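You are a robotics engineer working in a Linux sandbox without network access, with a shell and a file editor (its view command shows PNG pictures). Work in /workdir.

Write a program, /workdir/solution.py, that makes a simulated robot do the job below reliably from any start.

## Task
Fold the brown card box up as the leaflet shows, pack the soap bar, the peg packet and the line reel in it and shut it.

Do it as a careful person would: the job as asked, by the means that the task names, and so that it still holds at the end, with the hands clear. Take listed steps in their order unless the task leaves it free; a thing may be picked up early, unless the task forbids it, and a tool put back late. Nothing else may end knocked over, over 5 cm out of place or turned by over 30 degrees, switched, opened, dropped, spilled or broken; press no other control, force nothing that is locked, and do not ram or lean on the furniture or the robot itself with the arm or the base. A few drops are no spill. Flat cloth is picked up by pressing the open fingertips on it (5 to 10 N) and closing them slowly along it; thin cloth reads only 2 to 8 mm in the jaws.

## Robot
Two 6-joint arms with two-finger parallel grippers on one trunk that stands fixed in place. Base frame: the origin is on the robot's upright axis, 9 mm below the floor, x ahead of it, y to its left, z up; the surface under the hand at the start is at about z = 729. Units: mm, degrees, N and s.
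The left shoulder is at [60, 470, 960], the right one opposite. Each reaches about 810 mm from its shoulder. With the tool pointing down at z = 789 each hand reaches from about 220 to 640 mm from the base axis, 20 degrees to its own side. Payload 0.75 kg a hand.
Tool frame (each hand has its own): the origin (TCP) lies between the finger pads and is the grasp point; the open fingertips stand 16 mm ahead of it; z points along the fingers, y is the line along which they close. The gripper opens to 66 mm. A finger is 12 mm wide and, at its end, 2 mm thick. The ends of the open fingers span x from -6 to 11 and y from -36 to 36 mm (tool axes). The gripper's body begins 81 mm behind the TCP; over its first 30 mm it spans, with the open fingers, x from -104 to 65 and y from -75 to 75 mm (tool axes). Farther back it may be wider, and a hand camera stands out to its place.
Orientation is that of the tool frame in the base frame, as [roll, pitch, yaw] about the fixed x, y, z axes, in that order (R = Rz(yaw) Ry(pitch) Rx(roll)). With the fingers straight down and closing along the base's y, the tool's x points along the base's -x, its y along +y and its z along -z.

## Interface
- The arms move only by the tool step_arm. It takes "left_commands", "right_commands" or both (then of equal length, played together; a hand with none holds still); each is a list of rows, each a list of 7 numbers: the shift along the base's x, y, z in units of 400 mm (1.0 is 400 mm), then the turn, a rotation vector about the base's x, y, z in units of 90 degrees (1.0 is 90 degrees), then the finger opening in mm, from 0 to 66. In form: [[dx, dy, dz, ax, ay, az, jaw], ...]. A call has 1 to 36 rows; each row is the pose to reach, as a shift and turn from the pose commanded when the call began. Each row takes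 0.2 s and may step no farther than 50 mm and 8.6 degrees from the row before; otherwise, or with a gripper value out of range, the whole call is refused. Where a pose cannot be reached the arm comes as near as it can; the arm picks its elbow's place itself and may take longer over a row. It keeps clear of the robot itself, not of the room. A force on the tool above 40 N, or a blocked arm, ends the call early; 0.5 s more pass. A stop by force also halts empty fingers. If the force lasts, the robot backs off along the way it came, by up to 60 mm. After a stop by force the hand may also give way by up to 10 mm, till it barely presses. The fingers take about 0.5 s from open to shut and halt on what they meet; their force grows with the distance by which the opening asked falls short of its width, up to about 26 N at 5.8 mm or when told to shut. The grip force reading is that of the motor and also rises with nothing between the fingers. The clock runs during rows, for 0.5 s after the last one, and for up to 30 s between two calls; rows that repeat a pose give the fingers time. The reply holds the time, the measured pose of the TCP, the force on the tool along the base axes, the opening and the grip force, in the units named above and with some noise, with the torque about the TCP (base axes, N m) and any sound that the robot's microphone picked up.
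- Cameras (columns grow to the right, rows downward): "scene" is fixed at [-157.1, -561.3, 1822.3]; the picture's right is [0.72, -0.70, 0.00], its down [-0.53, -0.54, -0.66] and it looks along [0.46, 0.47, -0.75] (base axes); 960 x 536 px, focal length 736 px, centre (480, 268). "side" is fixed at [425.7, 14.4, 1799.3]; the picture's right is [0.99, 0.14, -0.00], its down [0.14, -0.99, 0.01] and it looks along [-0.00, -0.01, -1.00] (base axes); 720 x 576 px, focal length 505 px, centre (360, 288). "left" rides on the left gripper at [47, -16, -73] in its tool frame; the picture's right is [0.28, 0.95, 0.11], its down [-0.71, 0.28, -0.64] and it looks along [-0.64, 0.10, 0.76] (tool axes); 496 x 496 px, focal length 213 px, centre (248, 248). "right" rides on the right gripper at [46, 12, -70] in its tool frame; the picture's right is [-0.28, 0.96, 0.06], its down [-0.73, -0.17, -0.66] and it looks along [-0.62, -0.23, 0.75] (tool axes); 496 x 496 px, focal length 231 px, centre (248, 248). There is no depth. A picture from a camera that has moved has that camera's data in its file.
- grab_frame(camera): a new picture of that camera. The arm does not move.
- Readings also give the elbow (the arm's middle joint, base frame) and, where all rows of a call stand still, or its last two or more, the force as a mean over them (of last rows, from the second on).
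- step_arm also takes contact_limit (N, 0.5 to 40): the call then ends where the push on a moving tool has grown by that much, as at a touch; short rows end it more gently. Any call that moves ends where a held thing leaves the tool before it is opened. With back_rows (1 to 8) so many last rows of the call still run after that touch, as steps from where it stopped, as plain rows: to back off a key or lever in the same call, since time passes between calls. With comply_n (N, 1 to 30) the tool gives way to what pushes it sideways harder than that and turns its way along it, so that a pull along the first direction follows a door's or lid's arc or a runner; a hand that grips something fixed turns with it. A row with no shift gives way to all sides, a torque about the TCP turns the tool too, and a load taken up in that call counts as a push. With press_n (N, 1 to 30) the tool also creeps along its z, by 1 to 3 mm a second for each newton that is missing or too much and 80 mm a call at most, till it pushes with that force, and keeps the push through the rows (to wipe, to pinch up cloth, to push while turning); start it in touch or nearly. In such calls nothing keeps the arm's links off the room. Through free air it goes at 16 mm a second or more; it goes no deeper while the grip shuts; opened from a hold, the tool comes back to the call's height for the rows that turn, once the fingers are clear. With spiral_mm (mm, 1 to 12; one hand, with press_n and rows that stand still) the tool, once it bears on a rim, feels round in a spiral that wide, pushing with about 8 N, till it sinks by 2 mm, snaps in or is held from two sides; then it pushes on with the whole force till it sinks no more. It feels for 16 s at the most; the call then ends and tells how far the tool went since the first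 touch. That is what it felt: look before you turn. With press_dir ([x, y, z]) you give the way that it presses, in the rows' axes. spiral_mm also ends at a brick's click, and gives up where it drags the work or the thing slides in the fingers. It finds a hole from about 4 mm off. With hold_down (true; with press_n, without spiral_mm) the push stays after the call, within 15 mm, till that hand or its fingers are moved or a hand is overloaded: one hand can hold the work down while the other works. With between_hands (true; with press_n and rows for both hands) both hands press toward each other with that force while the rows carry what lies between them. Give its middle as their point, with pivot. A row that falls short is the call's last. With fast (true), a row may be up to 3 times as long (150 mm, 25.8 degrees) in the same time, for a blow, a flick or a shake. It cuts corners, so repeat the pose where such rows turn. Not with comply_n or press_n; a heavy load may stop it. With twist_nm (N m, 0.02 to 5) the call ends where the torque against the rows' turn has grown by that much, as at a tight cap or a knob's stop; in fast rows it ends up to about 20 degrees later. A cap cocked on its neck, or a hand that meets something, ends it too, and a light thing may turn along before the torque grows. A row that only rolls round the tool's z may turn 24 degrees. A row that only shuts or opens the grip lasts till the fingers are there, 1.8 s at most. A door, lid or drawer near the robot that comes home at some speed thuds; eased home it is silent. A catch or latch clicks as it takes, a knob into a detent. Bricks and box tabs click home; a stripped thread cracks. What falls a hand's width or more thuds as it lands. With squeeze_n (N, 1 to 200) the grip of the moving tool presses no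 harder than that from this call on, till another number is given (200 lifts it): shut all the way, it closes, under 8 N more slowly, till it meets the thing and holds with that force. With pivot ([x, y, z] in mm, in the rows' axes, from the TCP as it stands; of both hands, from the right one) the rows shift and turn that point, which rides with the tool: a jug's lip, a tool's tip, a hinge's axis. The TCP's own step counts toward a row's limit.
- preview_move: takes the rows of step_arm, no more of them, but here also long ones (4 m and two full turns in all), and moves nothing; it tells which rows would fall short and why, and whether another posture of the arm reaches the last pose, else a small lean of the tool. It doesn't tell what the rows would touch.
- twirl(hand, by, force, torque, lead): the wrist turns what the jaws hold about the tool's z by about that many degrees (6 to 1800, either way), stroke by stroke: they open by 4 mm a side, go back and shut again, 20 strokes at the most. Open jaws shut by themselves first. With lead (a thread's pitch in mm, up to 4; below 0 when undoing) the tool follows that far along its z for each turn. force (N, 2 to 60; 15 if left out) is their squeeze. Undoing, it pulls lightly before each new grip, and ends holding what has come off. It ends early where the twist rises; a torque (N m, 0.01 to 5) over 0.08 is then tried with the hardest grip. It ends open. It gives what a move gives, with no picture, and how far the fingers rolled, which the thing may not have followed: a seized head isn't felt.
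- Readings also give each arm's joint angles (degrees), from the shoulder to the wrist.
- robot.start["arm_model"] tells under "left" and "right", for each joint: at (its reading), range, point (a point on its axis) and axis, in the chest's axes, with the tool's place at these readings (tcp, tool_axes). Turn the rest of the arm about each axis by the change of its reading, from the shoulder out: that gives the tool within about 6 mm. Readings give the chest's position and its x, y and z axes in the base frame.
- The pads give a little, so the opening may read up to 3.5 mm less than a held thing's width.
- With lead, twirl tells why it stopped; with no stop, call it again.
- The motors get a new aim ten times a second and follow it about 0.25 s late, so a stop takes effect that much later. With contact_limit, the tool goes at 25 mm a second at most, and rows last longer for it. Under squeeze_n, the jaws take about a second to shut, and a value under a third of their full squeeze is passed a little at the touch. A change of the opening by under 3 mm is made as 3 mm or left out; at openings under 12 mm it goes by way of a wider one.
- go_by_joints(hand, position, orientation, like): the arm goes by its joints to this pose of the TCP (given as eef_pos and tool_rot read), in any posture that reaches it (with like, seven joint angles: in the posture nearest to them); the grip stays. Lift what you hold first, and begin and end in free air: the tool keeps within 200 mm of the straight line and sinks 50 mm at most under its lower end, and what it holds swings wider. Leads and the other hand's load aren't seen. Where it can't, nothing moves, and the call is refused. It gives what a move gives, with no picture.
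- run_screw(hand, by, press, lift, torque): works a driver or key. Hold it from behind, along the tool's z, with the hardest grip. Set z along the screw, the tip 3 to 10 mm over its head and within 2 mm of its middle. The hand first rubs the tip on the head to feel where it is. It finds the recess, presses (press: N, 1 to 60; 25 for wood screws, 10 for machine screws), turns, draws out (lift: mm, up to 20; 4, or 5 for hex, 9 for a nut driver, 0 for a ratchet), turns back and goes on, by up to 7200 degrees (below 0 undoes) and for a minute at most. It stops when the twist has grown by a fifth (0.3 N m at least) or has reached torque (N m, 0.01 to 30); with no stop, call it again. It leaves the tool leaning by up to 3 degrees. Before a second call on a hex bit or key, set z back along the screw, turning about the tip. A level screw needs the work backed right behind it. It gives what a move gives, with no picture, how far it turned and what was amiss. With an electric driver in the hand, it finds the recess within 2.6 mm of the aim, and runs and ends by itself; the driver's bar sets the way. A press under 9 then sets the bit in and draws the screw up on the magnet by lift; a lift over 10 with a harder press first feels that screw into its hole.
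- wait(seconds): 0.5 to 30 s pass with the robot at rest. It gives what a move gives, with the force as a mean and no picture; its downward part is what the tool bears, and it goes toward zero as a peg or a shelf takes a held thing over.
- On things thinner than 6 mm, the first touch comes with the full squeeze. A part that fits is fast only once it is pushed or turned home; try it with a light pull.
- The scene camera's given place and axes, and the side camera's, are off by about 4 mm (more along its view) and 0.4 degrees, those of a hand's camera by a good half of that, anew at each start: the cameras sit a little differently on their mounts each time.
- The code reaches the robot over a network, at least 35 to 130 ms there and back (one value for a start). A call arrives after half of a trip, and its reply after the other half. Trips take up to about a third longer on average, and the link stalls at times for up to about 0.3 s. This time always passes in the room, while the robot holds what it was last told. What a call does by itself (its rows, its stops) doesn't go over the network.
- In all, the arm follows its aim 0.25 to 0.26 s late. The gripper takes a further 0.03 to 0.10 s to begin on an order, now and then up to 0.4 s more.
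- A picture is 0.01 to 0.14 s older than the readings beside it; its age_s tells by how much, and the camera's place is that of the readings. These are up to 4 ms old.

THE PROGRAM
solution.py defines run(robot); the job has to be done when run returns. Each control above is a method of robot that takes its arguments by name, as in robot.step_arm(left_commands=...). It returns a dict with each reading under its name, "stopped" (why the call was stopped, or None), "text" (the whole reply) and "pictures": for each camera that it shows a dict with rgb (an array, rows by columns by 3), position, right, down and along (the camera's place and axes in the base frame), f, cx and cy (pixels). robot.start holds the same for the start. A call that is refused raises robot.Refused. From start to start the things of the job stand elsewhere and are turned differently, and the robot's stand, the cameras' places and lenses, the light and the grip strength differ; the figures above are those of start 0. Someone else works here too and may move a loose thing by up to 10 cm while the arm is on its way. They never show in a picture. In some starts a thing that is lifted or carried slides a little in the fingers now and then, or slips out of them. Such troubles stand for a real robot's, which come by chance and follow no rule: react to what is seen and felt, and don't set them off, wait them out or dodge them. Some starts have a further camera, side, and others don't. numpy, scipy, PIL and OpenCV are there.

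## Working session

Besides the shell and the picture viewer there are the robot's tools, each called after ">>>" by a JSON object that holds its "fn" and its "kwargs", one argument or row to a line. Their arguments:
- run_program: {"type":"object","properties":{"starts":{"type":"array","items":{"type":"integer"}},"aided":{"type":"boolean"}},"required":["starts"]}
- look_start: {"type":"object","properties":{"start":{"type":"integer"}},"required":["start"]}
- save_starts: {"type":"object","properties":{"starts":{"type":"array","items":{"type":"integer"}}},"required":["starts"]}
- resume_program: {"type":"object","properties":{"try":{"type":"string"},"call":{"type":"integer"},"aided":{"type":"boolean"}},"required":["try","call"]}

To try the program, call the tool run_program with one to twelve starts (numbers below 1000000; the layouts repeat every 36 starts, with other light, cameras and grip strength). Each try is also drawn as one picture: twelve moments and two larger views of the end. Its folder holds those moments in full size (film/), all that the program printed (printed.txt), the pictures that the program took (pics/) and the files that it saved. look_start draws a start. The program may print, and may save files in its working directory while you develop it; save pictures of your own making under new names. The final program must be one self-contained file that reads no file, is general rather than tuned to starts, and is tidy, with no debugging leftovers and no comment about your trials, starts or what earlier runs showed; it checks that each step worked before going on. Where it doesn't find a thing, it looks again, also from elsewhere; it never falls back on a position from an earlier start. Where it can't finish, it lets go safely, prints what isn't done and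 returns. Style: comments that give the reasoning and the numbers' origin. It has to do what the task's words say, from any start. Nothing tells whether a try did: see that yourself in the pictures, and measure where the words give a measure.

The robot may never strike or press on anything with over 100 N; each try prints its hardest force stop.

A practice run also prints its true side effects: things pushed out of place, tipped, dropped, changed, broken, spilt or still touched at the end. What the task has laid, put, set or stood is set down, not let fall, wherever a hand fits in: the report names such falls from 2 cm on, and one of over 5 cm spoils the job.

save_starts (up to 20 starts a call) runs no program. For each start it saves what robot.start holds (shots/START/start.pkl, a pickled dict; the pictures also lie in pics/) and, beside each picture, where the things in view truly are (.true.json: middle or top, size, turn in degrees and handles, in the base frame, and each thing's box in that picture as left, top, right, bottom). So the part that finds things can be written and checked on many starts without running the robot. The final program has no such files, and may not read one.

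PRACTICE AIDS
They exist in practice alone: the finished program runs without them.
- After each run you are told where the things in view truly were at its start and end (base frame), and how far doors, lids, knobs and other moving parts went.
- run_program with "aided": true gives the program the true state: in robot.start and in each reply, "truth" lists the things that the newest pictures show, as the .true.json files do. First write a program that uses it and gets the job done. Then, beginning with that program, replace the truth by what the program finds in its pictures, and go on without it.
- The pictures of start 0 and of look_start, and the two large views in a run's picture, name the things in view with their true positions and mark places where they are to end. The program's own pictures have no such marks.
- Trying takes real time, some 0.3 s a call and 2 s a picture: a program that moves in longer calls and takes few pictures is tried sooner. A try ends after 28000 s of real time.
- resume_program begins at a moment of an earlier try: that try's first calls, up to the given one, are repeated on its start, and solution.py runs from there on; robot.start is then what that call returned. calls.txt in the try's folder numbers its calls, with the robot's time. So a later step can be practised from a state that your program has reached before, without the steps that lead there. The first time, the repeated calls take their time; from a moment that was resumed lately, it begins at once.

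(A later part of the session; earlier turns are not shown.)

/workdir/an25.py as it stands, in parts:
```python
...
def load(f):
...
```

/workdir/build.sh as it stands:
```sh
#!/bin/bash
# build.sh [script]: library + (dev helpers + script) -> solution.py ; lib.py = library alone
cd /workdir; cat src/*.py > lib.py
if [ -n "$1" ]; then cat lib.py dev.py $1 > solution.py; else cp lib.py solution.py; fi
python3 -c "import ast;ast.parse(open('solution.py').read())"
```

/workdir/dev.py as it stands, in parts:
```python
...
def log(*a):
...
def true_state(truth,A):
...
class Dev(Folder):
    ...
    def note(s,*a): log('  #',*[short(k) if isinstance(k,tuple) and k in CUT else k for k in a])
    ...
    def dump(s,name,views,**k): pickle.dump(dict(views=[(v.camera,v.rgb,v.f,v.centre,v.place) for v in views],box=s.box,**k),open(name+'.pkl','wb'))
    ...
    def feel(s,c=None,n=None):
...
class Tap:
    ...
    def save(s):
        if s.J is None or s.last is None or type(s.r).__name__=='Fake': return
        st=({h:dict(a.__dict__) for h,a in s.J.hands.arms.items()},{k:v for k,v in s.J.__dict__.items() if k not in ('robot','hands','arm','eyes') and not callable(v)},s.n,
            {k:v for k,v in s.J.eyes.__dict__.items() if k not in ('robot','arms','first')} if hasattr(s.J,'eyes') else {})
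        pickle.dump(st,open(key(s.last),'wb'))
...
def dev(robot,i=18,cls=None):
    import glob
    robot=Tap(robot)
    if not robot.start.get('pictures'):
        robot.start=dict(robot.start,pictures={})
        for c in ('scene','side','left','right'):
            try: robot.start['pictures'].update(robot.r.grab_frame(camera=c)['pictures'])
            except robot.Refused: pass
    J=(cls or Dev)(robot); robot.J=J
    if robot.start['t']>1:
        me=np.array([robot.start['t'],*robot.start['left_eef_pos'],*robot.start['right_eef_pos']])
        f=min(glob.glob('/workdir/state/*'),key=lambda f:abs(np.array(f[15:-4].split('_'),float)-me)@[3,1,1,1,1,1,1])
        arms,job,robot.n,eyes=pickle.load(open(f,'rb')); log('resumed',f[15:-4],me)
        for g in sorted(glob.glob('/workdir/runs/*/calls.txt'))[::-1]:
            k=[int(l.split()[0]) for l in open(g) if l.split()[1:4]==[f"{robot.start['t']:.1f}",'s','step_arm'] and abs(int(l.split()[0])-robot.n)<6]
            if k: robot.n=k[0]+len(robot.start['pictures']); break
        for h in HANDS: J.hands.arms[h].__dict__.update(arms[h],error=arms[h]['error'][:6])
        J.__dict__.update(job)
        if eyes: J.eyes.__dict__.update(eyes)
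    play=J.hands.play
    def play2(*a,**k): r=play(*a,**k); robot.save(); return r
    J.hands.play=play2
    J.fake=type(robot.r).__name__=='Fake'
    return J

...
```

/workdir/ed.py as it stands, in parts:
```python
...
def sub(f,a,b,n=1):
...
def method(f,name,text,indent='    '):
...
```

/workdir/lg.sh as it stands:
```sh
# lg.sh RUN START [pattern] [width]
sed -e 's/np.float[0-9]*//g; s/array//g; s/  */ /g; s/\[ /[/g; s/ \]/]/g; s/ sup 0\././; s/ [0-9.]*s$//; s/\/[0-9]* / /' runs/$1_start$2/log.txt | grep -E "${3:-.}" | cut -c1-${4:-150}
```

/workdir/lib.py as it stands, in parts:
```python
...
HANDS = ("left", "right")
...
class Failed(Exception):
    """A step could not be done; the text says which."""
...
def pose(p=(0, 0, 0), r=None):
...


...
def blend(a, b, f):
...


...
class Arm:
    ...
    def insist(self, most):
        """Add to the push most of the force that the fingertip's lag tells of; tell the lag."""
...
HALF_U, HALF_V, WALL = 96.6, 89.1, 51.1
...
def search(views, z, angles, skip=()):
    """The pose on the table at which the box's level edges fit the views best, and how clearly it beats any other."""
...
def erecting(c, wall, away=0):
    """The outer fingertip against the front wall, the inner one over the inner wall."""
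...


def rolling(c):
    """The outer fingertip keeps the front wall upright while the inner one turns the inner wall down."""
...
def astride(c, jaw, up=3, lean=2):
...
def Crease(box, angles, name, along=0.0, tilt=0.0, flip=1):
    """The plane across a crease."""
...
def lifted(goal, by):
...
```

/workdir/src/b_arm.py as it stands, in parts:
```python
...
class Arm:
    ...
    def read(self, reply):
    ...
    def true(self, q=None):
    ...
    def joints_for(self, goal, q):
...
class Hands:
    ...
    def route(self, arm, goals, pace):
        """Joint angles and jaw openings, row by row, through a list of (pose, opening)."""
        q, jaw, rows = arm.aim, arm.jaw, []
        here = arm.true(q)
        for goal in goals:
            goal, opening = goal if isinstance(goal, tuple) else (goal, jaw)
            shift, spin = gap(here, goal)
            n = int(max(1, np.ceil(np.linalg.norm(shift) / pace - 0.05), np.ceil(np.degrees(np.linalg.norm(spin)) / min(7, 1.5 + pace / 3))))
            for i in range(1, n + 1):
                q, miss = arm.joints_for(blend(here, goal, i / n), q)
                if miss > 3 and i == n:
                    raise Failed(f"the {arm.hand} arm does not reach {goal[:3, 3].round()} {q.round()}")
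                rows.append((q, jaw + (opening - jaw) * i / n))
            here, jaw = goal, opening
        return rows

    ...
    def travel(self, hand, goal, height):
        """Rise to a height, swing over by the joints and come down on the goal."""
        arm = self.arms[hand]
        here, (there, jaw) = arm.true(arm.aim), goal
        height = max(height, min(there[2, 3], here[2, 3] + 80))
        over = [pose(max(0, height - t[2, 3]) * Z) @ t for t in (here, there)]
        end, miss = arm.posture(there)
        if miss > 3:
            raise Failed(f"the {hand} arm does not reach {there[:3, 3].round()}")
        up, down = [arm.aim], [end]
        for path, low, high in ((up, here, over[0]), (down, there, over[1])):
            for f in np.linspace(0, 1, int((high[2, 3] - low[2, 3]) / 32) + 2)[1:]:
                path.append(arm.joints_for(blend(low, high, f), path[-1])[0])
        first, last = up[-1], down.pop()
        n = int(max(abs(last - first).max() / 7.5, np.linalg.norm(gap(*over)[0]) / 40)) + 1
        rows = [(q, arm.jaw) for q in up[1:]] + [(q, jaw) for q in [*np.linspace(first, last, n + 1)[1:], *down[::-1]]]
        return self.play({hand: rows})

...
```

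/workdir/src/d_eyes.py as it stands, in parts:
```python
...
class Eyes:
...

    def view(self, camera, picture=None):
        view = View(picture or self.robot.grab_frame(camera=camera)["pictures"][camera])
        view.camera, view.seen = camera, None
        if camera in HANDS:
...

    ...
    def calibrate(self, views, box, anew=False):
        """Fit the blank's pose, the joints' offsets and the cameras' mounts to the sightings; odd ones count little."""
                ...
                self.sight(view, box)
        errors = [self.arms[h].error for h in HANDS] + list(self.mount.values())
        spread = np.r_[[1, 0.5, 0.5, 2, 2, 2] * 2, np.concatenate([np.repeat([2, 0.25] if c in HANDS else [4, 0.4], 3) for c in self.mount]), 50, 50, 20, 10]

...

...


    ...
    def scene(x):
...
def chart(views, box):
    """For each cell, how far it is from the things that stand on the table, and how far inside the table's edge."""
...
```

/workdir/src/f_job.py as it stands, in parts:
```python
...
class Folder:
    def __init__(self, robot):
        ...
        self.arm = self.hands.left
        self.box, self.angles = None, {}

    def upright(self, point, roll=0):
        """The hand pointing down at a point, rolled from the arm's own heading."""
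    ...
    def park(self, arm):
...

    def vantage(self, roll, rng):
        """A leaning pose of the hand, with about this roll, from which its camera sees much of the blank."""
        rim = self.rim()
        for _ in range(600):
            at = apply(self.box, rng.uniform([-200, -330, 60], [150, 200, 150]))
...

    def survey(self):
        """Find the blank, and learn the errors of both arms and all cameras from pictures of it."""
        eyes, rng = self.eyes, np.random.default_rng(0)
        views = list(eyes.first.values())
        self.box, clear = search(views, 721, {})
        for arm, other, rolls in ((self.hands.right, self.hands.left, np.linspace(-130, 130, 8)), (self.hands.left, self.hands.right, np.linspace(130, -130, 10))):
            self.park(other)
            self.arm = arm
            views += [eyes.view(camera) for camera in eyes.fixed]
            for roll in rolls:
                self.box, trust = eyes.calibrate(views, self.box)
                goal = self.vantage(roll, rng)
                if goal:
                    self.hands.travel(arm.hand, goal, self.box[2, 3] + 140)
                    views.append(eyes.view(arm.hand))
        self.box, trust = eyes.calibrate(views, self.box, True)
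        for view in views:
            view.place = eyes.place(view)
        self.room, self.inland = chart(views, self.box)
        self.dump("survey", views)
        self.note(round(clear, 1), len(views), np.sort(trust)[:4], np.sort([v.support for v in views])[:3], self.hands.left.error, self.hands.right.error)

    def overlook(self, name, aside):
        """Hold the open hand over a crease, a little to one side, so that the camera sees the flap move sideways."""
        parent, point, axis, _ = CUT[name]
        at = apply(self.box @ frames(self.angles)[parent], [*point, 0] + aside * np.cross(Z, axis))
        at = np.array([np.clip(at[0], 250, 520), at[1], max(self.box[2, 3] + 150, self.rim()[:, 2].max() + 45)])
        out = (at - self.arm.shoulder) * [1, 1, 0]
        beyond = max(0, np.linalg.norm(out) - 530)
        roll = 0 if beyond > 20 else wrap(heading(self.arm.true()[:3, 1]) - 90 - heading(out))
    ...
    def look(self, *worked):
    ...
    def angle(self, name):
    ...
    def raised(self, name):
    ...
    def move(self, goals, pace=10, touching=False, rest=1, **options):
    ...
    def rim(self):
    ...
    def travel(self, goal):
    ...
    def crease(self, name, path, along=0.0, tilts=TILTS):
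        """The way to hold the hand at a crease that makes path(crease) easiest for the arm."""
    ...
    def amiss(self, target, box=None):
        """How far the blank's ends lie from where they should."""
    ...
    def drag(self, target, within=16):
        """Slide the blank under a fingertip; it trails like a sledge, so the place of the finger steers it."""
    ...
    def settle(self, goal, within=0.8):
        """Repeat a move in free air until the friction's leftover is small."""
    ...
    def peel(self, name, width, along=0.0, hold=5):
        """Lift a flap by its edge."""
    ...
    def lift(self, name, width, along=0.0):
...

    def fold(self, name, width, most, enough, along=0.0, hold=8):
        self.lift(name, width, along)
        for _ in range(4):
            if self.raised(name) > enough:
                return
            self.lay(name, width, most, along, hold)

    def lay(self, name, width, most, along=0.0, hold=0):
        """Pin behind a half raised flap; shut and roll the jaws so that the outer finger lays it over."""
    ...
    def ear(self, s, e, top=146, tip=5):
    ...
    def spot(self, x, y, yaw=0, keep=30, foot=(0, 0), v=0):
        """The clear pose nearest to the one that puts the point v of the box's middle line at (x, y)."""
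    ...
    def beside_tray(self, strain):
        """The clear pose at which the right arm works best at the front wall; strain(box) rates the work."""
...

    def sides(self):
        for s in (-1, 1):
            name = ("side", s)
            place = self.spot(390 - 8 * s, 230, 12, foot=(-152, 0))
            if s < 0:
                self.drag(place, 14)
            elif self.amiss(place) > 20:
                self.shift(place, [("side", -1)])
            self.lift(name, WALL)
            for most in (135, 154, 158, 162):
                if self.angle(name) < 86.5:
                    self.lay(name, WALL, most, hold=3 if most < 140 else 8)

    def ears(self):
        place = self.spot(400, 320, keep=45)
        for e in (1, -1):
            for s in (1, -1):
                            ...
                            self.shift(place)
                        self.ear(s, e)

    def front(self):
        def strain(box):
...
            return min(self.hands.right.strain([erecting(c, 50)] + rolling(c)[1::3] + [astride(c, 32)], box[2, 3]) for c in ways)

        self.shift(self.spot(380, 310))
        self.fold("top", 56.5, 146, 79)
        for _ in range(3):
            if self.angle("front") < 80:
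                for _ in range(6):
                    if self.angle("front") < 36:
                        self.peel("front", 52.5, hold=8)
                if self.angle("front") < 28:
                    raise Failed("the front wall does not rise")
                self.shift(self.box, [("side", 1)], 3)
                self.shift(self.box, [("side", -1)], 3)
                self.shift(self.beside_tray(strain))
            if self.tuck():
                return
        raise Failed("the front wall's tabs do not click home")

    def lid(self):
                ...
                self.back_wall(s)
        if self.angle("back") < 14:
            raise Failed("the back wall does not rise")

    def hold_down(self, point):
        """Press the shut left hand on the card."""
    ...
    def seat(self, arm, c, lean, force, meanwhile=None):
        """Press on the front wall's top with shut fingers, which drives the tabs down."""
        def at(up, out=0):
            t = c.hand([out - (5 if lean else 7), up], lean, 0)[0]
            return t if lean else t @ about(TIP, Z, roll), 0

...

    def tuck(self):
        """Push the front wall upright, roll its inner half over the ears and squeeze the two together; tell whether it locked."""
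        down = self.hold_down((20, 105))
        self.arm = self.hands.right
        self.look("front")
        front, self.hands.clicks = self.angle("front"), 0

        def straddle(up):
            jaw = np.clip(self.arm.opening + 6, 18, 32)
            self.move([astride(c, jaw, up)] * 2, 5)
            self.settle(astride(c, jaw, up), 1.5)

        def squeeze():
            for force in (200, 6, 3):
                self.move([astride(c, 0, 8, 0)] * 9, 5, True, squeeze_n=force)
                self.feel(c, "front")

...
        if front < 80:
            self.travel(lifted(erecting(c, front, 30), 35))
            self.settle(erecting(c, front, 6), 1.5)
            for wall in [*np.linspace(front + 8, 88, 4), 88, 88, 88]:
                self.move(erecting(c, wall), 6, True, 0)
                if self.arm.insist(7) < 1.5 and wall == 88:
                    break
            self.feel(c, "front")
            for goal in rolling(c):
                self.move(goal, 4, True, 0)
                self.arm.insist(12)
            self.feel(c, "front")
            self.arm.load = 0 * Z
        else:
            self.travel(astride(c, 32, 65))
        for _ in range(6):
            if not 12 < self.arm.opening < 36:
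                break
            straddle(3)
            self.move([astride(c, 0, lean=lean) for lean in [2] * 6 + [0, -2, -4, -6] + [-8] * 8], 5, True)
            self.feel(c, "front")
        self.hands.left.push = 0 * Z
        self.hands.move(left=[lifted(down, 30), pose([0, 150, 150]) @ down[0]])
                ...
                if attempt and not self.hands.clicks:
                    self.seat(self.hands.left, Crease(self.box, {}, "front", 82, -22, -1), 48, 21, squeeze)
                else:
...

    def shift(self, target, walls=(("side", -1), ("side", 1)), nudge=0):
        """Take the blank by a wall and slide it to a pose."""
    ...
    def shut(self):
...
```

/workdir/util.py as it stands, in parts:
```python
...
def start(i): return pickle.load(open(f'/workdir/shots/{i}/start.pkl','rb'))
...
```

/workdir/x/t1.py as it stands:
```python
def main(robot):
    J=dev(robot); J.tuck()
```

```bash
cd /workdir; sh lg.sh 121 1 . 170 | tail -n +8 | sed -e 's/e+-.*clicks/c/'
```

```text
 MOVE 1042.3 row 2 (right hand): the held thing left the tool; the commanded [] 2 [268. 242. 724.] [324. 52. 743.]
 in -27.6,6.5 out 1.3,7.2 (79.7) P [-2.4 2.8 -0.8] F [-4.7 -14.7 4.1] o 28.9 g 3.3 front=90 top=26 inner=128 c 0
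 in -9.2,1.8 out 1.1,0.4 (20.3) P [0. 0. 0.] F [5.1 9.8 0.] o 10.4 g 30.4 front=90 top=57 inner=121 c 0
 in -7.4,4.0 out 0.7,4.0 (80.3) P [0. 0. 0.] F [3.6 8. 0.] o 8.1 g 30.3 front=90 top=58 inner=121 c 0
 in -7.8,4.1 out 1.1,4.1 (74.4) P [0. 0. 0.] F [4.5 9.3 -0.1] o 8.9 g 9.1 front=90 top=59 inner=120 c 0
 in -7.9,4.1 out 1.3,4.1 (72.5) P [0. 0. 0.] F [4.7 9.8 -0.1] o 9.2 g 4.1 front=90 top=59 inner=120 c 0
 in -4.6,55.6 out -4.6,55.6 (94.7) P [0. 0. -21.] F [-8.8 2.5 27.2] o 0.0 g 21.6 front=90 top=62 inner=110 c 0
 in -11.2,7.1 out -3.1,7.1 (113.5) P [0. 0. 0.] F [8.1 17.9 -0.4] o 8.1 g 23.1 front=90 top=65 inner=115 c 0
 in -11.0,7.0 out -2.9,7.0 (112.4) P [0. 0. 0.] F [7.9 17.6 -0.3] o 8.1 g 22.8 front=90 top=65 inner=115 c 0
 in -10.9,7.0 out -2.8,7.0 (111.8) P [0. 0. 0.] F [7.9 17.5 -0.5] o 8.1 g 22.7 front=90 top=65 inner=115 c 0
 in -3.2,54.2 out -3.2,54.2 (93.3) P [0. 0. -21.] F [-5. 0.8 25.5] o 0.0 g 22.3 front=90 top=69 inner=103 c 0
 in -11.1,5.8 out -3.0,5.8 (117.7) P [0. 0. 0.] F [9. 18.2 -1.3] o 8.1 g 26.8 front=90 top=71 inner=109 c 0
 in -11.0,5.9 out -2.1,5.9 (109.8) P [0. 0. 0.] F [4.7 10.4 -0.8] o 8.9 g 8.5 front=90 top=72 inner=108 c 0
 in -11.2,5.9 out -2.0,5.9 (108.8) P [0. 0. 0.] F [7.5 15. -0.9] o 9.2 g 3.9 front=90 top=72 inner=108 c 0
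 in -3.4,53.4 out -3.4,53.4 (93.6) P [0. 0. -21.] F [-3.4 1.1 24.9] o 0.0 g 22.0 front=90 top=72 inner=99 c 0
 in -12.0,6.2 out -3.9,6.2 (121.9) P [0. 0. 0.] F [7. 16.9 -6.6] o 8.1 g 32.7 front=90 top=71 inner=109 c 0
 in -12.2,6.2 out -3.3,6.2 (117.8) P [0. 0. 0.] F [5.7 13.9 -6.2] o 8.9 g 6.8 front=90 top=72 inner=108 c 0
 in -12.2,6.2 out -3.0,6.2 (115.7) P [0. 0. 0.] F [5.1 12.4 -6.4] o 9.2 g 3.7 front=90 top=74 inner=107 c 0
662 t1161 front [314. 137.2] 33.9 inner=79 top=39 front=52 | err 0.7 inner-6 top+3.71
```

```bash
cd /workdir; cat > /tmp/e.py <<'EOF'
import sys; sys.path.insert(0,'/workdir')
from ed import *
F='f_job.py'
sub(F,'out - (5 if lean else 7)','out - 7')
sub(F,'48, 21, squeeze)','48, 23, squeeze)')
EOF
python3 /tmp/e.py; ./build.sh x/t1.py
```

```text
(no output)
```

>>> {"fn": "resume_program", "kwargs": {
  "try": "116_start1",
  "call": 552,
  "aided": true
}}

```text
start 1: the program ran to its end; ended at 1181 s after 122 calls; force stops 0; side effects: none; picture: runs/122_start1/film.png
truly, at the start (base frame, mm): brown card box middle [383.0, 274.0, 712.0], turned 31.0 degrees; soap bar middle [397.0, -5.0, 725.0], turned 52.0 degrees; brown card box inside top [383.0, 276.0, 713.0], turned 31.0 degrees; peg packet middle [440.0, -62.0, 726.0], turned 53.0 degrees; line reel middle [451.0, -174.0, 726.0], turned -112.0 degrees; brown card box right side middle [489.0, 337.0, 712.0], turned to -0.0 degrees (shut 90.0, open 0.0); brown card box right back ear middle [430.0, 435.0, 712.0], turned to 0.0 degrees (shut 90.0, open 0.0); small white tray middle [430.0, -88.0, 717.0], turned -158.0 degrees; brown card box left front ear middle [337.0, 113.0, 712.0], turned to -0.0 degrees (shut 90.0, open 0.0); brown card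 box back wall middle [325.0, 373.0, 712.0], turned to -0.0 degrees (shut 90.0, open 0.0); brown card box right front ear middle [547.0, 238.0, 712.0], turned to -0.0 degrees (shut 90.0, open 0.0); card box leaflet middle [718.0, 343.0, 843.0], turned -82.0 degrees; brown card box front wall middle [442.0, 176.0, 712.0], turned to -0.0 degrees (shut 90.0, open 0.0); brown card box right lid wing middle [363.0, 527.0, 712.0], turned to 0.0 degrees (shut 90.0, open 0.0); brown card box wall top middle [457.0, 151.0, 712.0], turned to -0.0 degrees (shut 90.0, open 0.0); brown card box lid middle [269.0, 467.0, 712.0], turned to -0.0 degrees (shut 90.0, open 0.0)
truly, at the end (base frame, mm): brown card box middle [305.0, 138.0, 712.0], turned 35.0 degrees; soap bar middle [402.0, -12.0, 725.0], turned 53.0 degrees; brown card box inside top [304.0, 139.0, 714.0], turned 35.0 degrees; peg packet middle [445.0, -68.0, 726.0], turned 54.0 degrees; line reel middle [456.0, -179.0, 726.0], turned -111.0 degrees; brown card box inner wall middle [359.0, 59.0, 763.0], turned to 78.8 degrees (shut 90.0, open 0.0); brown card box wall top middle [373.0, 39.0, 756.0], turned to 38.9 degrees (shut 90.0, open 0.0); brown card box front wall middle [364.0, 51.0, 732.0], turned to 52.1 degrees (shut 90.0, open 0.0); brown card box left front ear middle [299.0, 27.0, 738.0], turned to 86.1 degrees (shut 90.0, open 0.0); brown card box right front ear middle [411.0, 104.0, 738.0], turned to 86.1 degrees (shut 90.0, open 0.0); brown card box left side middle [225.0, 83.0, 738.0], turned to 88.4 degrees (shut 90.0, open 0.0); brown card box right side middle [385.0, 193.0, 738.0], turned to 88.4 degrees (shut 90.0, open 0.0); small white tray middle [439.0, -99.0, 717.0], turned -157.0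 degrees; brown card box left back ear middle [198.0, 172.0, 738.0], turned to 84.5 degrees (shut 90.0, open 0.0); brown card box right back ear middle [311.0, 250.0, 738.0], turned to 83.8 degrees (shut 90.0, open 0.0); brown card box back wall middle [240.0, 232.0, 712.0], turned to 0.0 degrees (shut 90.0, open 0.0)
truly, parts that move: brown card box right side turns from 90 (shut) to 0 (open) degrees: -0 at the start, -0 to 89.5 on the way, 88.4 at the end; brown card box right back ear turns from 90 (shut) to 0 (open) degrees: 0 at the start, 0 to 84 on the way, 83.8 at the end; brown card box left front ear turns from 90 (shut) to 0 (open) degrees: -0 at the start, -0 to 90 on the way, 86.1 at the end; brown card box back wall turns from 90 (shut) to 0 (open) degrees: -0 at the start, -0.4 to 1.2 on the way, 0 at the end; brown card box right front ear turns from 90 (shut) to 0 (open) degrees: -0 at the start, -0 to 90 on the way, 86.1 at the end; brown card box front wall turns from 90 (shut) to 0 (open) degrees: -0 at the start, -0 to 90.5 on the way, 52.1 at the end; brown card box right lid wing turns from 90 (shut) to 0 (open) degrees: 0 at the start, 0 to 0.3 on the way, 0.3 at the end; brown card box wall top turns from 90 (shut) to 0 (open) degrees: -0 at the start, -0 to 73 on the way, 38.9 at the end
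```

```bash
cd /workdir; sh lg.sh 122 1 . 170 | tail -n +9 | sed -e 's/e+-.*clicks/c/'
```

```text
 in -27.7,5.0 out 1.5,5.6 (75.4) P [-1. 3.2 0.2] F [-4.8 -14.1 4.7] o 29.2 g 2.5 front=90 top=25 inner=128 c 0
 in -10.3,1.7 out 2.2,-0.0 (-1.1) P [0. 0. 0.] F [5. 10.5 -0.] o 12.6 g 27.3 front=90 top=52 inner=123 c 0
 in -6.5,3.6 out 2.6,2.4 (42.7) P [0. 0. 0.] F [8.2 9.6 -1.1] o 9.2 g 32.8 front=90 top=58 inner=121 c 0
 in -10.5,5.6 out -2.0,5.7 (109.4) P [0. 0. 0.] F [7.6 15.8 -6.] o 8.5 g 25.7 front=90 top=58 inner=121 c 0
 in -10.2,5.6 out -1.3,5.7 (103.2) P [0. 0. 0.] F [7.7 15.7 -5.9] o 8.9 g 8.0 front=90 top=59 inner=120 c 0
 in -10.4,5.7 out -1.2,5.7 (101.6) P [0. 0. 0.] F [2. 4.5 -5.3] o 9.2 g 4.3 front=90 top=59 inner=120 c 0
 in -4.4,55.2 out -4.4,55.2 (94.5) P [0. 0. -23.] F [-7.8 4.3 30.6] o 0.0 g 22.6 front=90 top=64 inner=108 c 0
 in -10.5,6.4 out -2.4,6.4 (110.7) P [0. 0. 0.] F [8.1 16.4 -1.5] o 8.1 g 32.9 front=90 top=67 inner=113 c 0
 in -9.2,6.7 out -0.3,6.7 (93.0) P [0. 0. 0.] F [4.6 8.3 -0.8] o 8.9 g 6.8 front=90 top=67 inner=112 c 0
 in -9.3,6.5 out -0.1,6.5 (91.3) P [0. 0. 0.] F [7.6 14.6 -0.9] o 9.2 g 3.9 front=90 top=68 inner=112 c 0
 in -5.1,54.1 out -5.1,54.1 (95.4) P [0. 0. -23.] F [-3.3 -0.2 26.6] o 0.0 g 22.7 front=90 top=70 inner=100 c 0
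 in -12.4,5.4 out -4.3,5.4 (128.8) P [0. 0. 0.] F [6.7 15.1 -6.9] o 8.1 g 32.9 front=90 top=72 inner=108 c 0
 in -12.2,5.4 out -3.3,5.4 (121.5) P [0. 0. 0.] F [6.4 14.7 -6.8] o 8.9 g 7.1 front=90 top=73 inner=108 c 0
 in -12.2,5.4 out -3.1,5.4 (119.6) P [0. 0. 0.] F [5.1 11.3 -7.] o 9.2 g 4.5 front=90 top=73 inner=107 c 0
 in -4.8,53.7 out -4.8,53.7 (95.1) P [0. 0. -23.] F [-3.5 -0.1 27.3] o 0.0 g 22.1 front=90 top=71 inner=101 c 0
 in -11.5,5.2 out -3.4,5.2 (123.1) P [0. 0. 0.] F [9. 18.3 -7.8] o 8.1 g 25.0 front=90 top=71 inner=109 c 0
 in -11.3,5.3 out -3.2,5.3 (121.5) P [0. 0. 0.] F [8.4 17.4 -7.3] o 8.1 g 24.4 front=90 top=71 inner=109 c 0
 in -11.3,5.3 out -3.2,5.3 (121.5) P [0. 0. 0.] F [8.3 17.2 -7.] o 8.1 g 24.2 front=90 top=72 inner=109 c 0
665 t1171 front [312.3 138.1] 34.5 inner=79 top=39 front=52 | err 18.9 inner-10 top+71 front+11.39 5.5s BAD
671 t1181 front [312.3 138.1] 34.5 top=39 front=52 | err 0.1 inner+3 top-5.75
```

```bash
cd /workdir; for f in runs/10[3-9]_*/log.txt runs/11[0-6]_*/log.txt; do awk -v f=$f '/crease top/{g=1} g&&/bite/{b=$6" "$7} g&&/top=/&&/ g /{print substr(f,6,12), b, $(NF-5),$(NF-4),$(NF-3),$(NF-2),$(NF-1),$NF; exit}' $f; done
```

```text
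103_start12/  o 47.5 g 0.2 top=4 inner=-1
103_start35/  o 50.8 g 0.1 top=6 inner=-1
103_start4/l  o 54.5 g 5.7 top=36 inner=14
114_start1/l 61.4 58.5 o 52.2 g 2.7 top=37 inner=13
114_start12/ 61.2 58.3 o 51.1 g 4.4 top=32 inner=19
114_start22/ 61.2 58.8 o 49.9 g 0.3 top=4 inner=-1
114_start30/ 61.0 57.1 o 51.5 g 7.9 top=27 inner=21
114_start35/ 61.2 58.8 o 52.6 g 5.2 top=35 inner=14
114_start4/l 61.2 59.1 o 52.4 g 3.8 top=36 inner=13
116_start1/l 61.0 57.0 o 51.1 g 5.2 top=23 inner=27
116_start12/ 61.2 57.1 o 47.5 g 0.1 top=4 inner=12
116_start17/ 61.4 57.5 o 52.8 g 5.4 top=34 inner=15
116_start21/ 61.4 59.0 o 52.6 g 6.1 top=35 inner=15
116_start30/ 61.6 59.1 o 51.8 g 3.6 top=35 inner=15
116_start35/ 60.8 58.8 o 49.6 g 0.0 top=7 inner=-1
116_start4/l 61.2 59.1 o 52.8 g 5.9 top=36 inner=15
116_start6/l 61.6 57.7 o 53.5 g 5.7 top=38 inner=13
```

```bash
cd /workdir; for f in runs/11[456]_*/log.txt; do echo ${f:5:12} $(head -1 $f | cut -c1-150); done; python3 - <<'EOF'
import glob,re,numpy as np
for f in sorted(glob.glob('/workdir/runs/1[01]*_*/log.txt')+glob.glob('/workdir/runs/09[78]_*/log.txt')):
    last=None
    for l in open(f):
        m=re.search(r'\| err ([\d.]+)',l)
        if m and re.search(r' [3-9]\.\ds',l): print(f[14:26],l.strip()[:140])
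EOF
sh lg.sh 116 21 'soap|peg |line' 120 | head -30
```

```text
114_start1/l # 4.0 26 [0.8 0.9 0.9 0.9] [0.6 0.6 0.6] [ 0.7 0.3 -0.3 -1.9 -2. 2.1] [ 0.4 0.4 -0.4 -1.2 -1.8 -0. ]
114_start12/ # 2.7 26 [0.7 0.7 0.8 0.8] [0.7 0.7 0.8] [-1.3 -0.1 -0.1 2.6 1.3 3.5] [-1.3 -0.4 0.5 3.8 -0.3 -3.6]
114_start22/ # 6.6 26 [0.7 0.8 0.8 0.8] [0.6 0.6 0.7] [-0.2 -0.3 0.2 0.9 -0.9 -0.5] [ 1.3 0.2 0.1 -3.4 -1.8 -4.9]
114_start30/ # 4.2 26 [0.6 0.8 0.8 0.8] [0.6 0.7 0.7] [-0.2 -0.1 0.3 1.3 1.2 0.8] [ 1. 0.1 0.1 -3.2 2. 2.7]
114_start35/ # 4.7 26 [0.8 0.8 0.8 0.8] [0.5 0.6 0.7] [-1.3 -0.2 -0. 1.5 2.9 -1.6] [-1.3 -0.6 0.4 5.1 -0.1 2.6]
114_start4/l # 4.6 26 [0.3 0.4 0.5 0.6] [0.5 0.5 0.6] [ 3. 0.2 0.1 -9.1 -0.5 4.3] [ 0.7 0. -0.5 -0.3 -0.8 -0.7]
115_start11/ # 5.4 26 [0.8 0.8 0.9 0.9] [0.6 0.6 0.7] [-0.7 -0.3 0.3 1.6 0.5 -0.9] [-0.3 -0. 0.3 1.1 -0.6 -2.7]
115_start13/ # 3.0 26 [0.8 0.9 0.9 0.9] [0.7 0.7 0.7] [-0. 0.4 -0.1 -1.2 3.2 -0.4] [ 0.6 0.1 0.2 -0.8 1.2 3.4]
115_start17/ # 5.8 26 [0.8 0.9 0.9 0.9] [0.7 0.7 0.7] [-0.5 -0. 0.1 -0.5 0.8 -1.5] [-0.6 -0.3 0. 3.2 -0.7 5.1]
115_start21/ # 4.3 26 [0.8 0.9 0.9 0.9] [0.6 0.6 0.6] [-0.9 -0. 0. 1.2 0.7 -2.9] [-0.5 -0.2 0.1 2. -0.3 -1.1]
115_start30/ # 4.2 26 [0.6 0.8 0.8 0.8] [0.6 0.6 0.7] [-0.2 -0.1 0.4 1.3 1.1 0.8] [ 1. 0.1 0.2 -3.2 2. 2.7]
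115_start31/ # 3.2 26 [0.9 0.9 0.9 0.9] [0.6 0.7 0.7] [ 0.2 -0.1 0.4 -1. 0.7 2.7] [-1.4 -0.3 0.4 3.7 0.9 0.3]
115_start4/l # 4.6 26 [0.2 0.4 0.5 0.5] [0.5 0.5 0.6] [ 3. 0.2 0.1 -9.1 -0.5 4.4] [ 0.7 0.1 -0.5 -0.3 -0.8 -0.7]
115_start6/l # 4.6 26 [0.7 0.8 0.8 0.8] [0.6 0.6 0.6] [-2. -0.5 0.2 4.1 0.8 0.4] [-1.4 -0.9 0.5 5.3 -1.1 -0.2]
116_start1/l # 4.0 26 [0.8 0.9 0.9 0.9] [0.6 0.6 0.6] [ 0.7 0.3 -0.3 -1.9 -2. 2.1] [ 0.4 0.5 -0.4 -1.2 -1.8 -0. ]
116_start12/ # 2.7 26 [0.7 0.7 0.8 0.8] [0.7 0.7 0.8] [-1.3 -0.1 -0. 2.6 1.3 3.5] [-1.3 -0.4 0.5 3.9 -0.4 -3.6]
116_start17/ # 5.8 26 [0.8 0.9 0.9 0.9] [0.7 0.7 0.7] [-0.5 -0.1 0.1 -0.4 0.8 -1.5] [-0.6 -0.3 0. 3.2 -0.7 5.1]
116_start21/ # 4.3 26 [0.8 0.9 0.9 0.9] [0.6 0.6 0.6] [-0.9 -0. 0. 1.2 0.7 -2.9] [-0.5 -0.2 0.1 2. -0.3 -1.1]
116_start30/ # 4.2 26 [0.7 0.8 0.8 0.8] [0.6 0.7 0.7] [-0.2 -0.1 0.3 1.3 1.1 0.8] [ 1. 0.1 0.1 -3.2 2.1 2.7]
116_start35/ # 4.7 26 [0.8 0.8 0.8 0.8] [0.5 0.6 0.7] [-1.3 -0.1 -0.1 1.5 2.9 -1.5] [-1.4 -0.6 0.4 5.1 -0.1 2.6]
116_start4/l # 4.6 26 [0.2 0.4 0.5 0.5] [0.5 0.5 0.6] [ 3. 0.2 0.1 -9.1 -0.6 4.3] [ 0.7 0.1 -0.5 -0.3 -0.8 -0.7]
116_start6/l # 4.6 26 [0.7 0.8 0.8 0.8] [0.6 0.6 0.6] [-1.9 -0.5 0.2 4.2 0.8 0.4] [-1.4 -1. 0.6 5.3 -1.1 -0.2]
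098_start1/l 104 t170/145 s- [327.5 261.1] 17.0 s-=3 | err 445.7 s-+17 sup 0.23 3.1s BAD
098_start1/l 108 t175/154 s- [316.5 239.8] 15.7 s-=3 | err 222.7 s-+79 sup 0.30 3.3s BAD
098_start1/l 112 t181/163 s- [316.3 222.2] 15.6 s-=3 | err 223.0 s-+79 sup 0.31 3.0s BAD
098_start12/ 113 t214/187 s- [359.4 304.6] 7.9 s-=1 | err 377.6 s-+57 sup 0.25 3.1s BAD
098_start12/ 117 t218/196 s- [321.5 297.7] 8.6 s-=1 | err 226.6 s-+54 sup 0.26 3.1s BAD
098_start12/ 121 t223/205 s- [320.1 289.9] 7.6 s-=1 | err 422.4 s-+94 sup 0.25 3.0s BAD
098_start28/ 288 t515/478 s+ [267.  224.3] 2.6 e+-=-0 s+=80 s-=91 e++=-0 | err 8.5 s+-18 s--5 e+++20 sup 0.55 3.9s BAD
103_start22/ 116 t201/231 s- [334.3 215.9] 9.0 s-=48 | err 212.1 s-+5 sup 0.23 3.1s BAD
103_start35/ 530 t1027/1665 pose [328.3  61.4] 10.0 inner=16 top=81 front=52 e--=86 s-=88 | err 0.7 inner+79 top+3 front+39 e---3 sup 0.56 3.2s BAD
103_start4/l 445 t839/972 front [301.7 125.4] 24.5 e-+=86 s-=88 top=76 front=53 | err 1.6 e-++4 top-64 front+4 sup 0.49 3.7s BAD
103_start4/l 449 t844/983 front [301.7 125.4] 24.5 top=76 front=53 | err 0.5 top-67 front+5 sup 0.50 3.5s BAD
109_start12/ 537 t964/202 pose [347.5 160.4] 25.4 inner=35 top=77 front=52 | err 31.2 inner+60 top+7 front+36 sup 0.43 3.0s BAD
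115_start11/ 49 t113/125 pose [393.  284.1] -5.2 | err 1.5 sup 0.72 3.1s
835 t1520 soap scene fit 0.99 [662. 141.] 81 | err [313.9 360.8] -34 w+1
836 t1520 soap side fit 2.35 [348. -220.] 114 | err [-2.4 0.7] -1 w+1
 # carry soap bar 10.7 right [0.3 0. -0.9] [295. 70.]
839 t1532 soap right fit 2.33 [349. -222.] 114 | err [-1.2 -1.8] -1 w-2
 # carry soap bar 10.7 right [0.3 0. -0.9] [295. 70.]
 # carry soap bar 0.5 left [0. 0. -1.] [344. 194.2]
854 t1567 soap left fit 2.24 [295. 72.] 90 | err [0.1 -1.6] 0 w-2
 # carry soap bar 0.5 left [0. 0. -1.] [344. 194.2]
 # carry soap bar 0.0 left [0. 0. -1.] [344. 194.2]
865 t1589 soap left fit 1.69 [345. 195.] 0 | err [2.8 0.2] 0 w-5
867 t1594 peg scene fit 0.94 [342. 198.] 0 | err [15.1 302.2] 22 w-1
868 t1594 peg side fit 2.34 [326. -105.] 159 | err [-2.3 -0.2] 1 w+2
 # carry peg packet 10.9 right [-0.3 0. -0.9] [295. 70.]
871 t1604 peg right fit 2.20 [328. -105.] 159 | err [-1. -0.2] 1 w-1
 # carry peg packet 10.9 right [-0.3 0. -0.9] [295. 70.]
 # carry peg packet 0.2 left [0. 0. -1.] [375.9 262.7]
885 t1636 peg left fit 2.13 [296. 70.] 42 | err [1.4 -1.1] 0 w-1
 # carry peg packet 0.2 left [0. 0. -1.] [375.9 262.7]
 # carry peg packet 0.0 left [0. 0. -1.] [375.9 262.7]
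899 t1661 peg left fit 3.22 [373. 264.] 0 | err [-1.7 -0.4] 0 w-1
901 t1665 line scene fit 0.72 [358. 255.] 0 | err [-8.7 281.7] -55 w+7
902 t1665 line side fit 1.88 [368. -28.] 0 | err [0.3 -0.9] -55 w+1
 # carry line reel 2.9 left [0.1 -0.1 -1.] [425. 195.5]
905 t1678 line left fit 2.35 [369. -28.] 0 | err [1.5 -0.9] -55 w+1
 # carry line reel 3.1 left [0.1 -0.1 -1.] [425. 195.5]
 # carry line reel 0.0 left [0. 0. -1.] [425. 195.5]
916 t1702 line left fit 1.84 [426. 197.] 0 | err [1.8 1.2] -86 w+1
 # carry soap bar 0.0 left [0. 0. -1.] [345.3 193.9]
925 t1714 soap left fit 1.62 [345. 195.] 0 | err [2.8 0.2] 0 w-5
 # carry peg packet 0.0 left [0. 0. -1.] [377. 262.6]
```

```bash
cd /workdir; python3 - <<'EOF'
import glob,json,collections
c=collections.Counter()
for f in glob.glob('/workdir/shots/*/pics/*scene.true.json'):
    for t in json.load(open(f))['things']:
        if t['name'] in('brown card box','brown card box lid','brown card box inner wall'): c[t['name'],tuple(t.get('size',()))]+=1
print(c)
EOF
cat > /tmp/e.py <<'EOF'
import sys; sys.path.insert(0,'/workdir')
from ed import *
F='f_job.py'
sub(F,'48, 23, squeeze)','48, 28, squeeze)')
sub('b_arm.py','''                q, miss = arm.joints_for(blend(here, goal, i / n), q)
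                if miss > 3 and i == n:
                    raise Failed(f"the {arm.hand} arm does not reach {goal[:3, 3].round()} {q.round()}")
''','''                q, miss = arm.joints_for(blend(here, goal, i / n), q)
                if miss > 25:
                    raise Failed(f"the {arm.hand} arm does not reach {goal[:3, 3].round()}")
''')
sub('b_arm.py','''        if miss > 3:
''','''        if miss > 25:
''')
method(F,'survey','''
    def survey(self):
        """Find the blank, and learn the errors of both arms and all cameras from pictures of it."""
        eyes, left, right = self.eyes, self.hands.left, self.hands.right
        eyes.forget()
        if self.box is not None:
            self.hands.travel("left", (self.upright(self.rng.uniform([300, 150, 960], [420, 400, 1000])), 66), 940)
        views = [eyes.view(camera) for camera in eyes.first]
        self.box, clear = search(views, 721, {})
        for arm, other, rolls in ((right, left, np.linspace(-130, 130, 8)), (left, right, np.linspace(130, -130, 10))):
            self.park(other)
            self.arm = arm
            views += [eyes.view(camera) for camera in eyes.fixed]
            for roll in rolls:
                self.box, trust = eyes.calibrate(views, self.box)
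                goal = self.vantage(roll)
                if goal:
                    self.hands.travel(arm.hand, goal, self.box[2, 3] + 140)
                    views.append(eyes.view(arm.hand))
        self.box, trust = eyes.calibrate(views, self.box, True)
        self.note(round(clear, 1), len(views), np.sort(trust)[:4], np.sort([v.support for v in views])[:3], self.hands.left.error, self.hands.right.error)
        agreed = [view.camera for view, weight in zip(views, trust) if weight > 0.3 and view.support > 0.42]
        if agreed.count("left") < 7 or agreed.count("right") < 6:
            raise Failed("the pictures of the blank do not agree")
        for view in views:
            view.place = eyes.place(view)
        self.room, self.inland = chart(views, self.box)
        self.dump("survey", views)
''')
sub(F,'def vantage(self, roll, rng):','def vantage(self, roll):')
sub(F,'''        rim = self.rim()
        for _ in range(600):''','''        rim, rng = self.rim(), self.rng
        for _ in range(600):''')
sub(F,'''        self.box, self.angles = None, {}
''','''        self.box, self.angles = None, {}
        self.rng = np.random.default_rng(0)
''')
sub('d_eyes.py','''    def view(self, camera, picture=None):''','''    def errors(self):
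        return [self.arms[h].error for h in HANDS] + list(self.mount.values())

    def forget(self):
        for error in self.errors():
            error[:] = 0

    def view(self, camera, picture=None):''')
sub('d_eyes.py','''        errors = [self.arms[h].error for h in HANDS] + list(self.mount.values())
        spread''','''        errors = self.errors()
        spread''')
method(F,'sides','''
    def sides(self):
        for s in (-1, 1):
            name = ("side", s)
            place = self.spot(390 - 8 * s, 230, 12, foot=(-152, 0))
            if self.angle(("side", -1)) < 60:
                self.drag(place, 14)
            elif self.amiss(place) > 20:
                self.shift(place, [("side", -1)])
            self.lift(name, WALL)
            for most in (135, 154, 158, 162):
                if self.angle(name) < 86.5:
                    self.lay(name, WALL, most, hold=3 if most < 140 else 8)
            if self.angle(name) < 82:
                raise Failed("a side springs back too far")
''')
sub(F,'''        self.shift(self.spot(380, 310))
        self.fold("top", 56.5, 146, 79)
''','''        if self.angle("front") < 10:
            self.shift(self.spot(380, 310))
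            self.fold("top", 56.5, 146, 79)
''')
s=open('/workdir/src/f_job.py').read()
s+='''
    def let_go(self):
        """Stop pushing, set down what is carried, open both hands and take them away."""
        arms = self.hands.arms
        for arm in arms.values():
            arm.push, arm.load = 0 * Z, 0 * Z
        if self.hands.carrying:
            here = self.arm.true()
            self.move(lifted((here, 0), self.box[2, 3] + 18 - here[2, 3]), 5, True, squeeze_n=10)
            self.hands.carrying = False
        for self.arm in sorted(arms.values(), key=lambda arm: arm is not self.arm):
            here = self.arm.true(), min(66, self.arm.opening + 20)
            try:
                self.move([lifted(here, 3)] * 3 + [lifted(here, 50)])
                self.park(self.arm)
            except (Failed, self.robot.Refused) as why:
                print(f"A hand stays where it is: {why}")
        self.arm = self.hands.left

    def work(self, first=0):
        steps = [(self.survey, "find the blank"), (self.sides, "fold the sides up"), (self.ears, "turn the ears in"), (self.front, "lock the front wall"),
                 (self.lid, "bend the back wall, wings and flap"), (self.pack, "pack the goods"), (self.shut, "shut the lid")]
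        for k, (step, _) in list(enumerate(steps))[first:]:
            for attempt in range(3):
                try:
                    if k and attempt:
                        self.look()
                    step()
                    break
                except (Failed, self.robot.Refused) as error:
                    why = error
                    self.note("FAIL", step.__name__, why)
                    self.let_go()
            else:
                print(f"Stopped: {why}. Not done: {', '.join(text for _, text in steps[k:])}.")
                return
        self.park(self.arm)
        print("The box is folded, packed and shut.")
'''
open('/workdir/src/f_job.py','w').write(s)
EOF
python3 /tmp/e.py; cat > x/j3.py <<'EOF'
def main(robot):
    J=dev(robot); J.cheat=False
    if J.fake:
        t=robot.start['truth']; J.box=true_state(t,{})[0]; J.room,J.inland=chart(list(J.eyes.first.values()),J.box)
        tuck=J.tuck; J.tuck=lambda: tuck() or J.angles.update(front=90,top=86,inner=93) or True
        J.pack=lambda: None
    J.work(int(J.fake))
EOF
./build.sh x/j3.py; time python3 fake.py 3 9; grep FAIL /tmp/fk/log.txt
```

```text
Counter({('brown card box', (193.0, 178.0, 3.0)): 52, ('brown card box inner wall', ()): 50, ('brown card box lid', ()): 13})
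The box is folded, packed and shut.
3 ok 422 963
The box is folded, packed and shut.
9 ok 423 974
real	0m47.429s
user	0m47.362s
sys	0m0.313s
```

```bash
cd /workdir; cat > /tmp/e.py <<'EOF'
import sys; sys.path.insert(0,'/workdir')
from ed import *
F='f_job.py'
method(F,'front','''
    def front(self):
        def strain(box):
            ways = [Crease(box, {}, "front", -38, tilt, -1) for tilt in (0, 18)]
            return min(self.hands.right.strain([erecting(c, 50)] + rolling(c)[1::3] + [astride(c, 32)], box[2, 3]) for c in ways)

        if self.angle("front") < 28:
            self.shift(self.spot(380, 310))
        if self.angle("front") < 10:
            self.fold("top", 56.5, 146, 79)
        for _ in range(6):
            if self.angle("front") < 36:
                self.peel("front", 52.5, hold=8)
        self.check("front", 28)
        for s in (1, -1):
            self.shift(self.box, [("side", s)], 3)
        self.shift(self.beside_tray(strain))
        self.tuck()
''')
method(F,'tuck','''
    def tuck(self):
        """Push the front wall upright, roll its inner half over the ears and squeeze the two together till the tabs click."""
        down = self.hold_down((20, 105))
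        self.arm = self.hands.right
        self.look("front")
        front, self.hands.clicks = min(55, self.angle("front")), 0

        def straddle(up):
            jaw = np.clip(self.arm.opening + 6, 18, 32)
            self.move([astride(c, jaw, up)] * 2, 5)
            self.settle(astride(c, jaw, up), 1.5)

        def squeeze():
            for force in (200, 6, 3):
                self.move([astride(c, 0, 8, 0)] * 9, 5, True, squeeze_n=force)
                self.feel(c, "front")

        c = min((self.crease("front", lambda c: [erecting(c, front), erecting(c, 88)] + rolling(c)[1::2] + [astride(c, 32)], along) for along in (0, -20, -40)), key=lambda c: max(c.cost, 5))
        self.travel(lifted(erecting(c, front, 30), 35))
        self.settle(erecting(c, front, 6), 1.5)
        for wall in [*np.linspace(front + 8, 88, 4), 88, 88, 88]:
            self.move(erecting(c, wall), 6, True, 0)
            if self.arm.insist(7) < 1.5 and wall == 88:
                break
        self.feel(c, "front")
        for goal in rolling(c):
            self.move(goal, 4, True, 0)
            self.arm.insist(12)
        self.feel(c, "front")
        self.arm.load = 0 * Z
        for _ in range(6):
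            if not 12 < self.arm.opening < 36:
                break
            straddle(3)
            self.move([astride(c, 0, lean=lean) for lean in [2] * 6 + [0, -2, -4, -6] + [-8] * 8], 5, True)
            self.feel(c, "front")
        self.hands.left.push = 0 * Z
        self.hands.move(left=[lifted(down, 30), pose([0, 150, 150]) @ down[0]])
        for attempt in range(5 if self.arm.opening < 20 else 0):
            if self.hands.clicks < 2:
                straddle(7)
                if attempt and not self.hands.clicks:
                    self.seat(self.hands.left, Crease(self.box, {}, "front", 82, -22, -1), 48, 28, squeeze)
                else:
                    squeeze()
        self.move([(self.arm.true(), 66)] * 3 + [astride(c, 66, 75, 0)])
        if self.hands.clicks:
            self.angles.update({"front": 90, "top": 86, "inner": 93, **{name: 90 for s in (-1, 1) for name in (("side", s), ("ear", s, -1))}})
            self.seat(self.arm, c, 0, 9)
        self.park(self.arm)
        if not self.hands.clicks:
            self.angles["front"] = 52
            self.look("inner")
            raise Failed("the front wall's tabs do not click home")
        self.look()
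''')
sub(F,'''            if self.angle(name) < 82:
                raise Failed("a side springs back too far")
''','''            self.check(name, 82)
''')
sub(F,'''                        self.ear(s, e)
''','''                        self.ear(s, e)
                self.check(("ear", s, e), 70)
''')
method(F,'lift','''
    def check(self, name, least):
        if self.raised(name) < least:
            raise Failed(f"a crease ({name if isinstance(name, str) else name[0]}) stays at {self.raised(name):.0f} degrees")

    def lift(self, name, width, along=0.0):
        for _ in range(7):
            if self.raised(name) < 38:
                self.peel(name, width, along)
        self.check(name, 33)
''')
method(F,'fold','''
    def fold(self, name, width, most, enough, along=0.0, hold=8):
        self.lift(name, width, along)
        for _ in range(4):
            if self.raised(name) < enough:
                self.lay(name, width, most, along, hold)
        self.check(name, enough - 4)
''')
sub(F,'''        if self.angle("back") < 14:
            raise Failed("the back wall does not rise")
''','''        self.check("back", 14)
''')
sub(F,'''            if self.amiss(place) > 20:
                self.shift(place)
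            self.fold(name, *fold)''','''            if self.angle("back") < 8 and self.raised(name) < fold[2]:
                if self.amiss(place) > 20:
                    self.shift(place)
                self.fold(name, *fold)''')
EOF
python3 /tmp/e.py; cat > x/j3.py <<'EOF'
def main(robot):
    J=dev(robot); J.cheat=False
    if J.fake:
        t=robot.start['truth']; J.box=true_state(t,{})[0]; J.room,J.inland=chart(list(J.eyes.first.values()),J.box)
        robot.r.r['text']='click'
        J.pack=lambda: None
    J.work(int(J.fake))
EOF
./build.sh x/j3.py; time python3 fake.py 3 9; grep FAIL /tmp/fk/log.txt; du -sh state runs; df -h /workdir | tail -1
```

```text
3 Traceback (most recent call last):
  File "/workdir/fake.py", line 34, in <module>
    try: runpy.run_path('/workdir/solution.py')['run'](r); print(i,'ok',r.n,round(r.r['t']))
         ~~~~~~~~~~~~~~~~~~~~~~~~~~~~~~~~~~~~~~~~~~~~~^^^
  File "/workdir/solution.py", line 1800, in run
    try: main(robot)
         ~~~~^^^^^^^
  File "/workdir/solution.py", line 1817, in main
    robot.r.r['text']='click'
    ^^^^^^^^^
AttributeError: 'dict' object has no attribute 'r'

9 Traceback (most recent call last):
  File "/workdir/fake.py", line 34, in <module>
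    try: runpy.run_path('/workdir/solution.py')['run'](r); print(i,'ok',r.n,round(r.r['t']))
         ~~~~~~~~~~~~~~~~~~~~~~~~~~~~~~~~~~~~~~~~~~~~~^^^
  File "/workdir/solution.py", line 1800, in run
    try: main(robot)
         ~~~~^^^^^^^
  File "/workdir/solution.py", line 1817, in main
    robot.r.r['text']='click'
    ^^^^^^^^^
AttributeError: 'dict' object has no attribute 'r'

28G	state
6.5G	runs
/dev/vda        252G   36G   46G  44% /
real	0m5.558s
user	0m5.723s
sys	0m0.172s
```

```bash
cd /workdir; mkdir -p keep maps; cp state/1001.9_274* keep/; rm -rf state state_old; mv keep state; cat > /tmp/e.py <<'EOF'
import sys; sys.path.insert(0,'/workdir')
from ed import *
D='/workdir/dev.py'
sub(D,"if k not in ('robot','hands','arm','eyes') and not callable(v)}","if k not in ('robot','hands','arm','eyes','room','inland') and not callable(v)}")
sub(D,"        st=({h:dict(a.__dict__)","""        if hasattr(s.J,'room') and not hasattr(s.J,'maps'):
            s.J.maps='/workdir/maps/%.0f.pkl'%s.J.room.sum(); pickle.dump((s.J.room,s.J.inland),open(s.J.maps,'wb'))
        st=({h:dict(a.__dict__)""")
sub(D,"        J.__dict__.update(job)\n","        J.__dict__.update(job)\n        if 'maps' in job: J.room,J.inland=pickle.load(open(J.maps,'rb'))\n")
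sub('/workdir/x/j3.py',"robot.r.r['text']","robot.r['text']")
EOF
python3 /tmp/e.py; ./build.sh x/j3.py; python3 fake.py 3; grep FAIL /tmp/fk/log.txt; df -h /workdir | tail -1
```

```text
The box is folded, packed and shut.
3 ok 396 900
/dev/vda        252G  8.5G   73G  11% /
```

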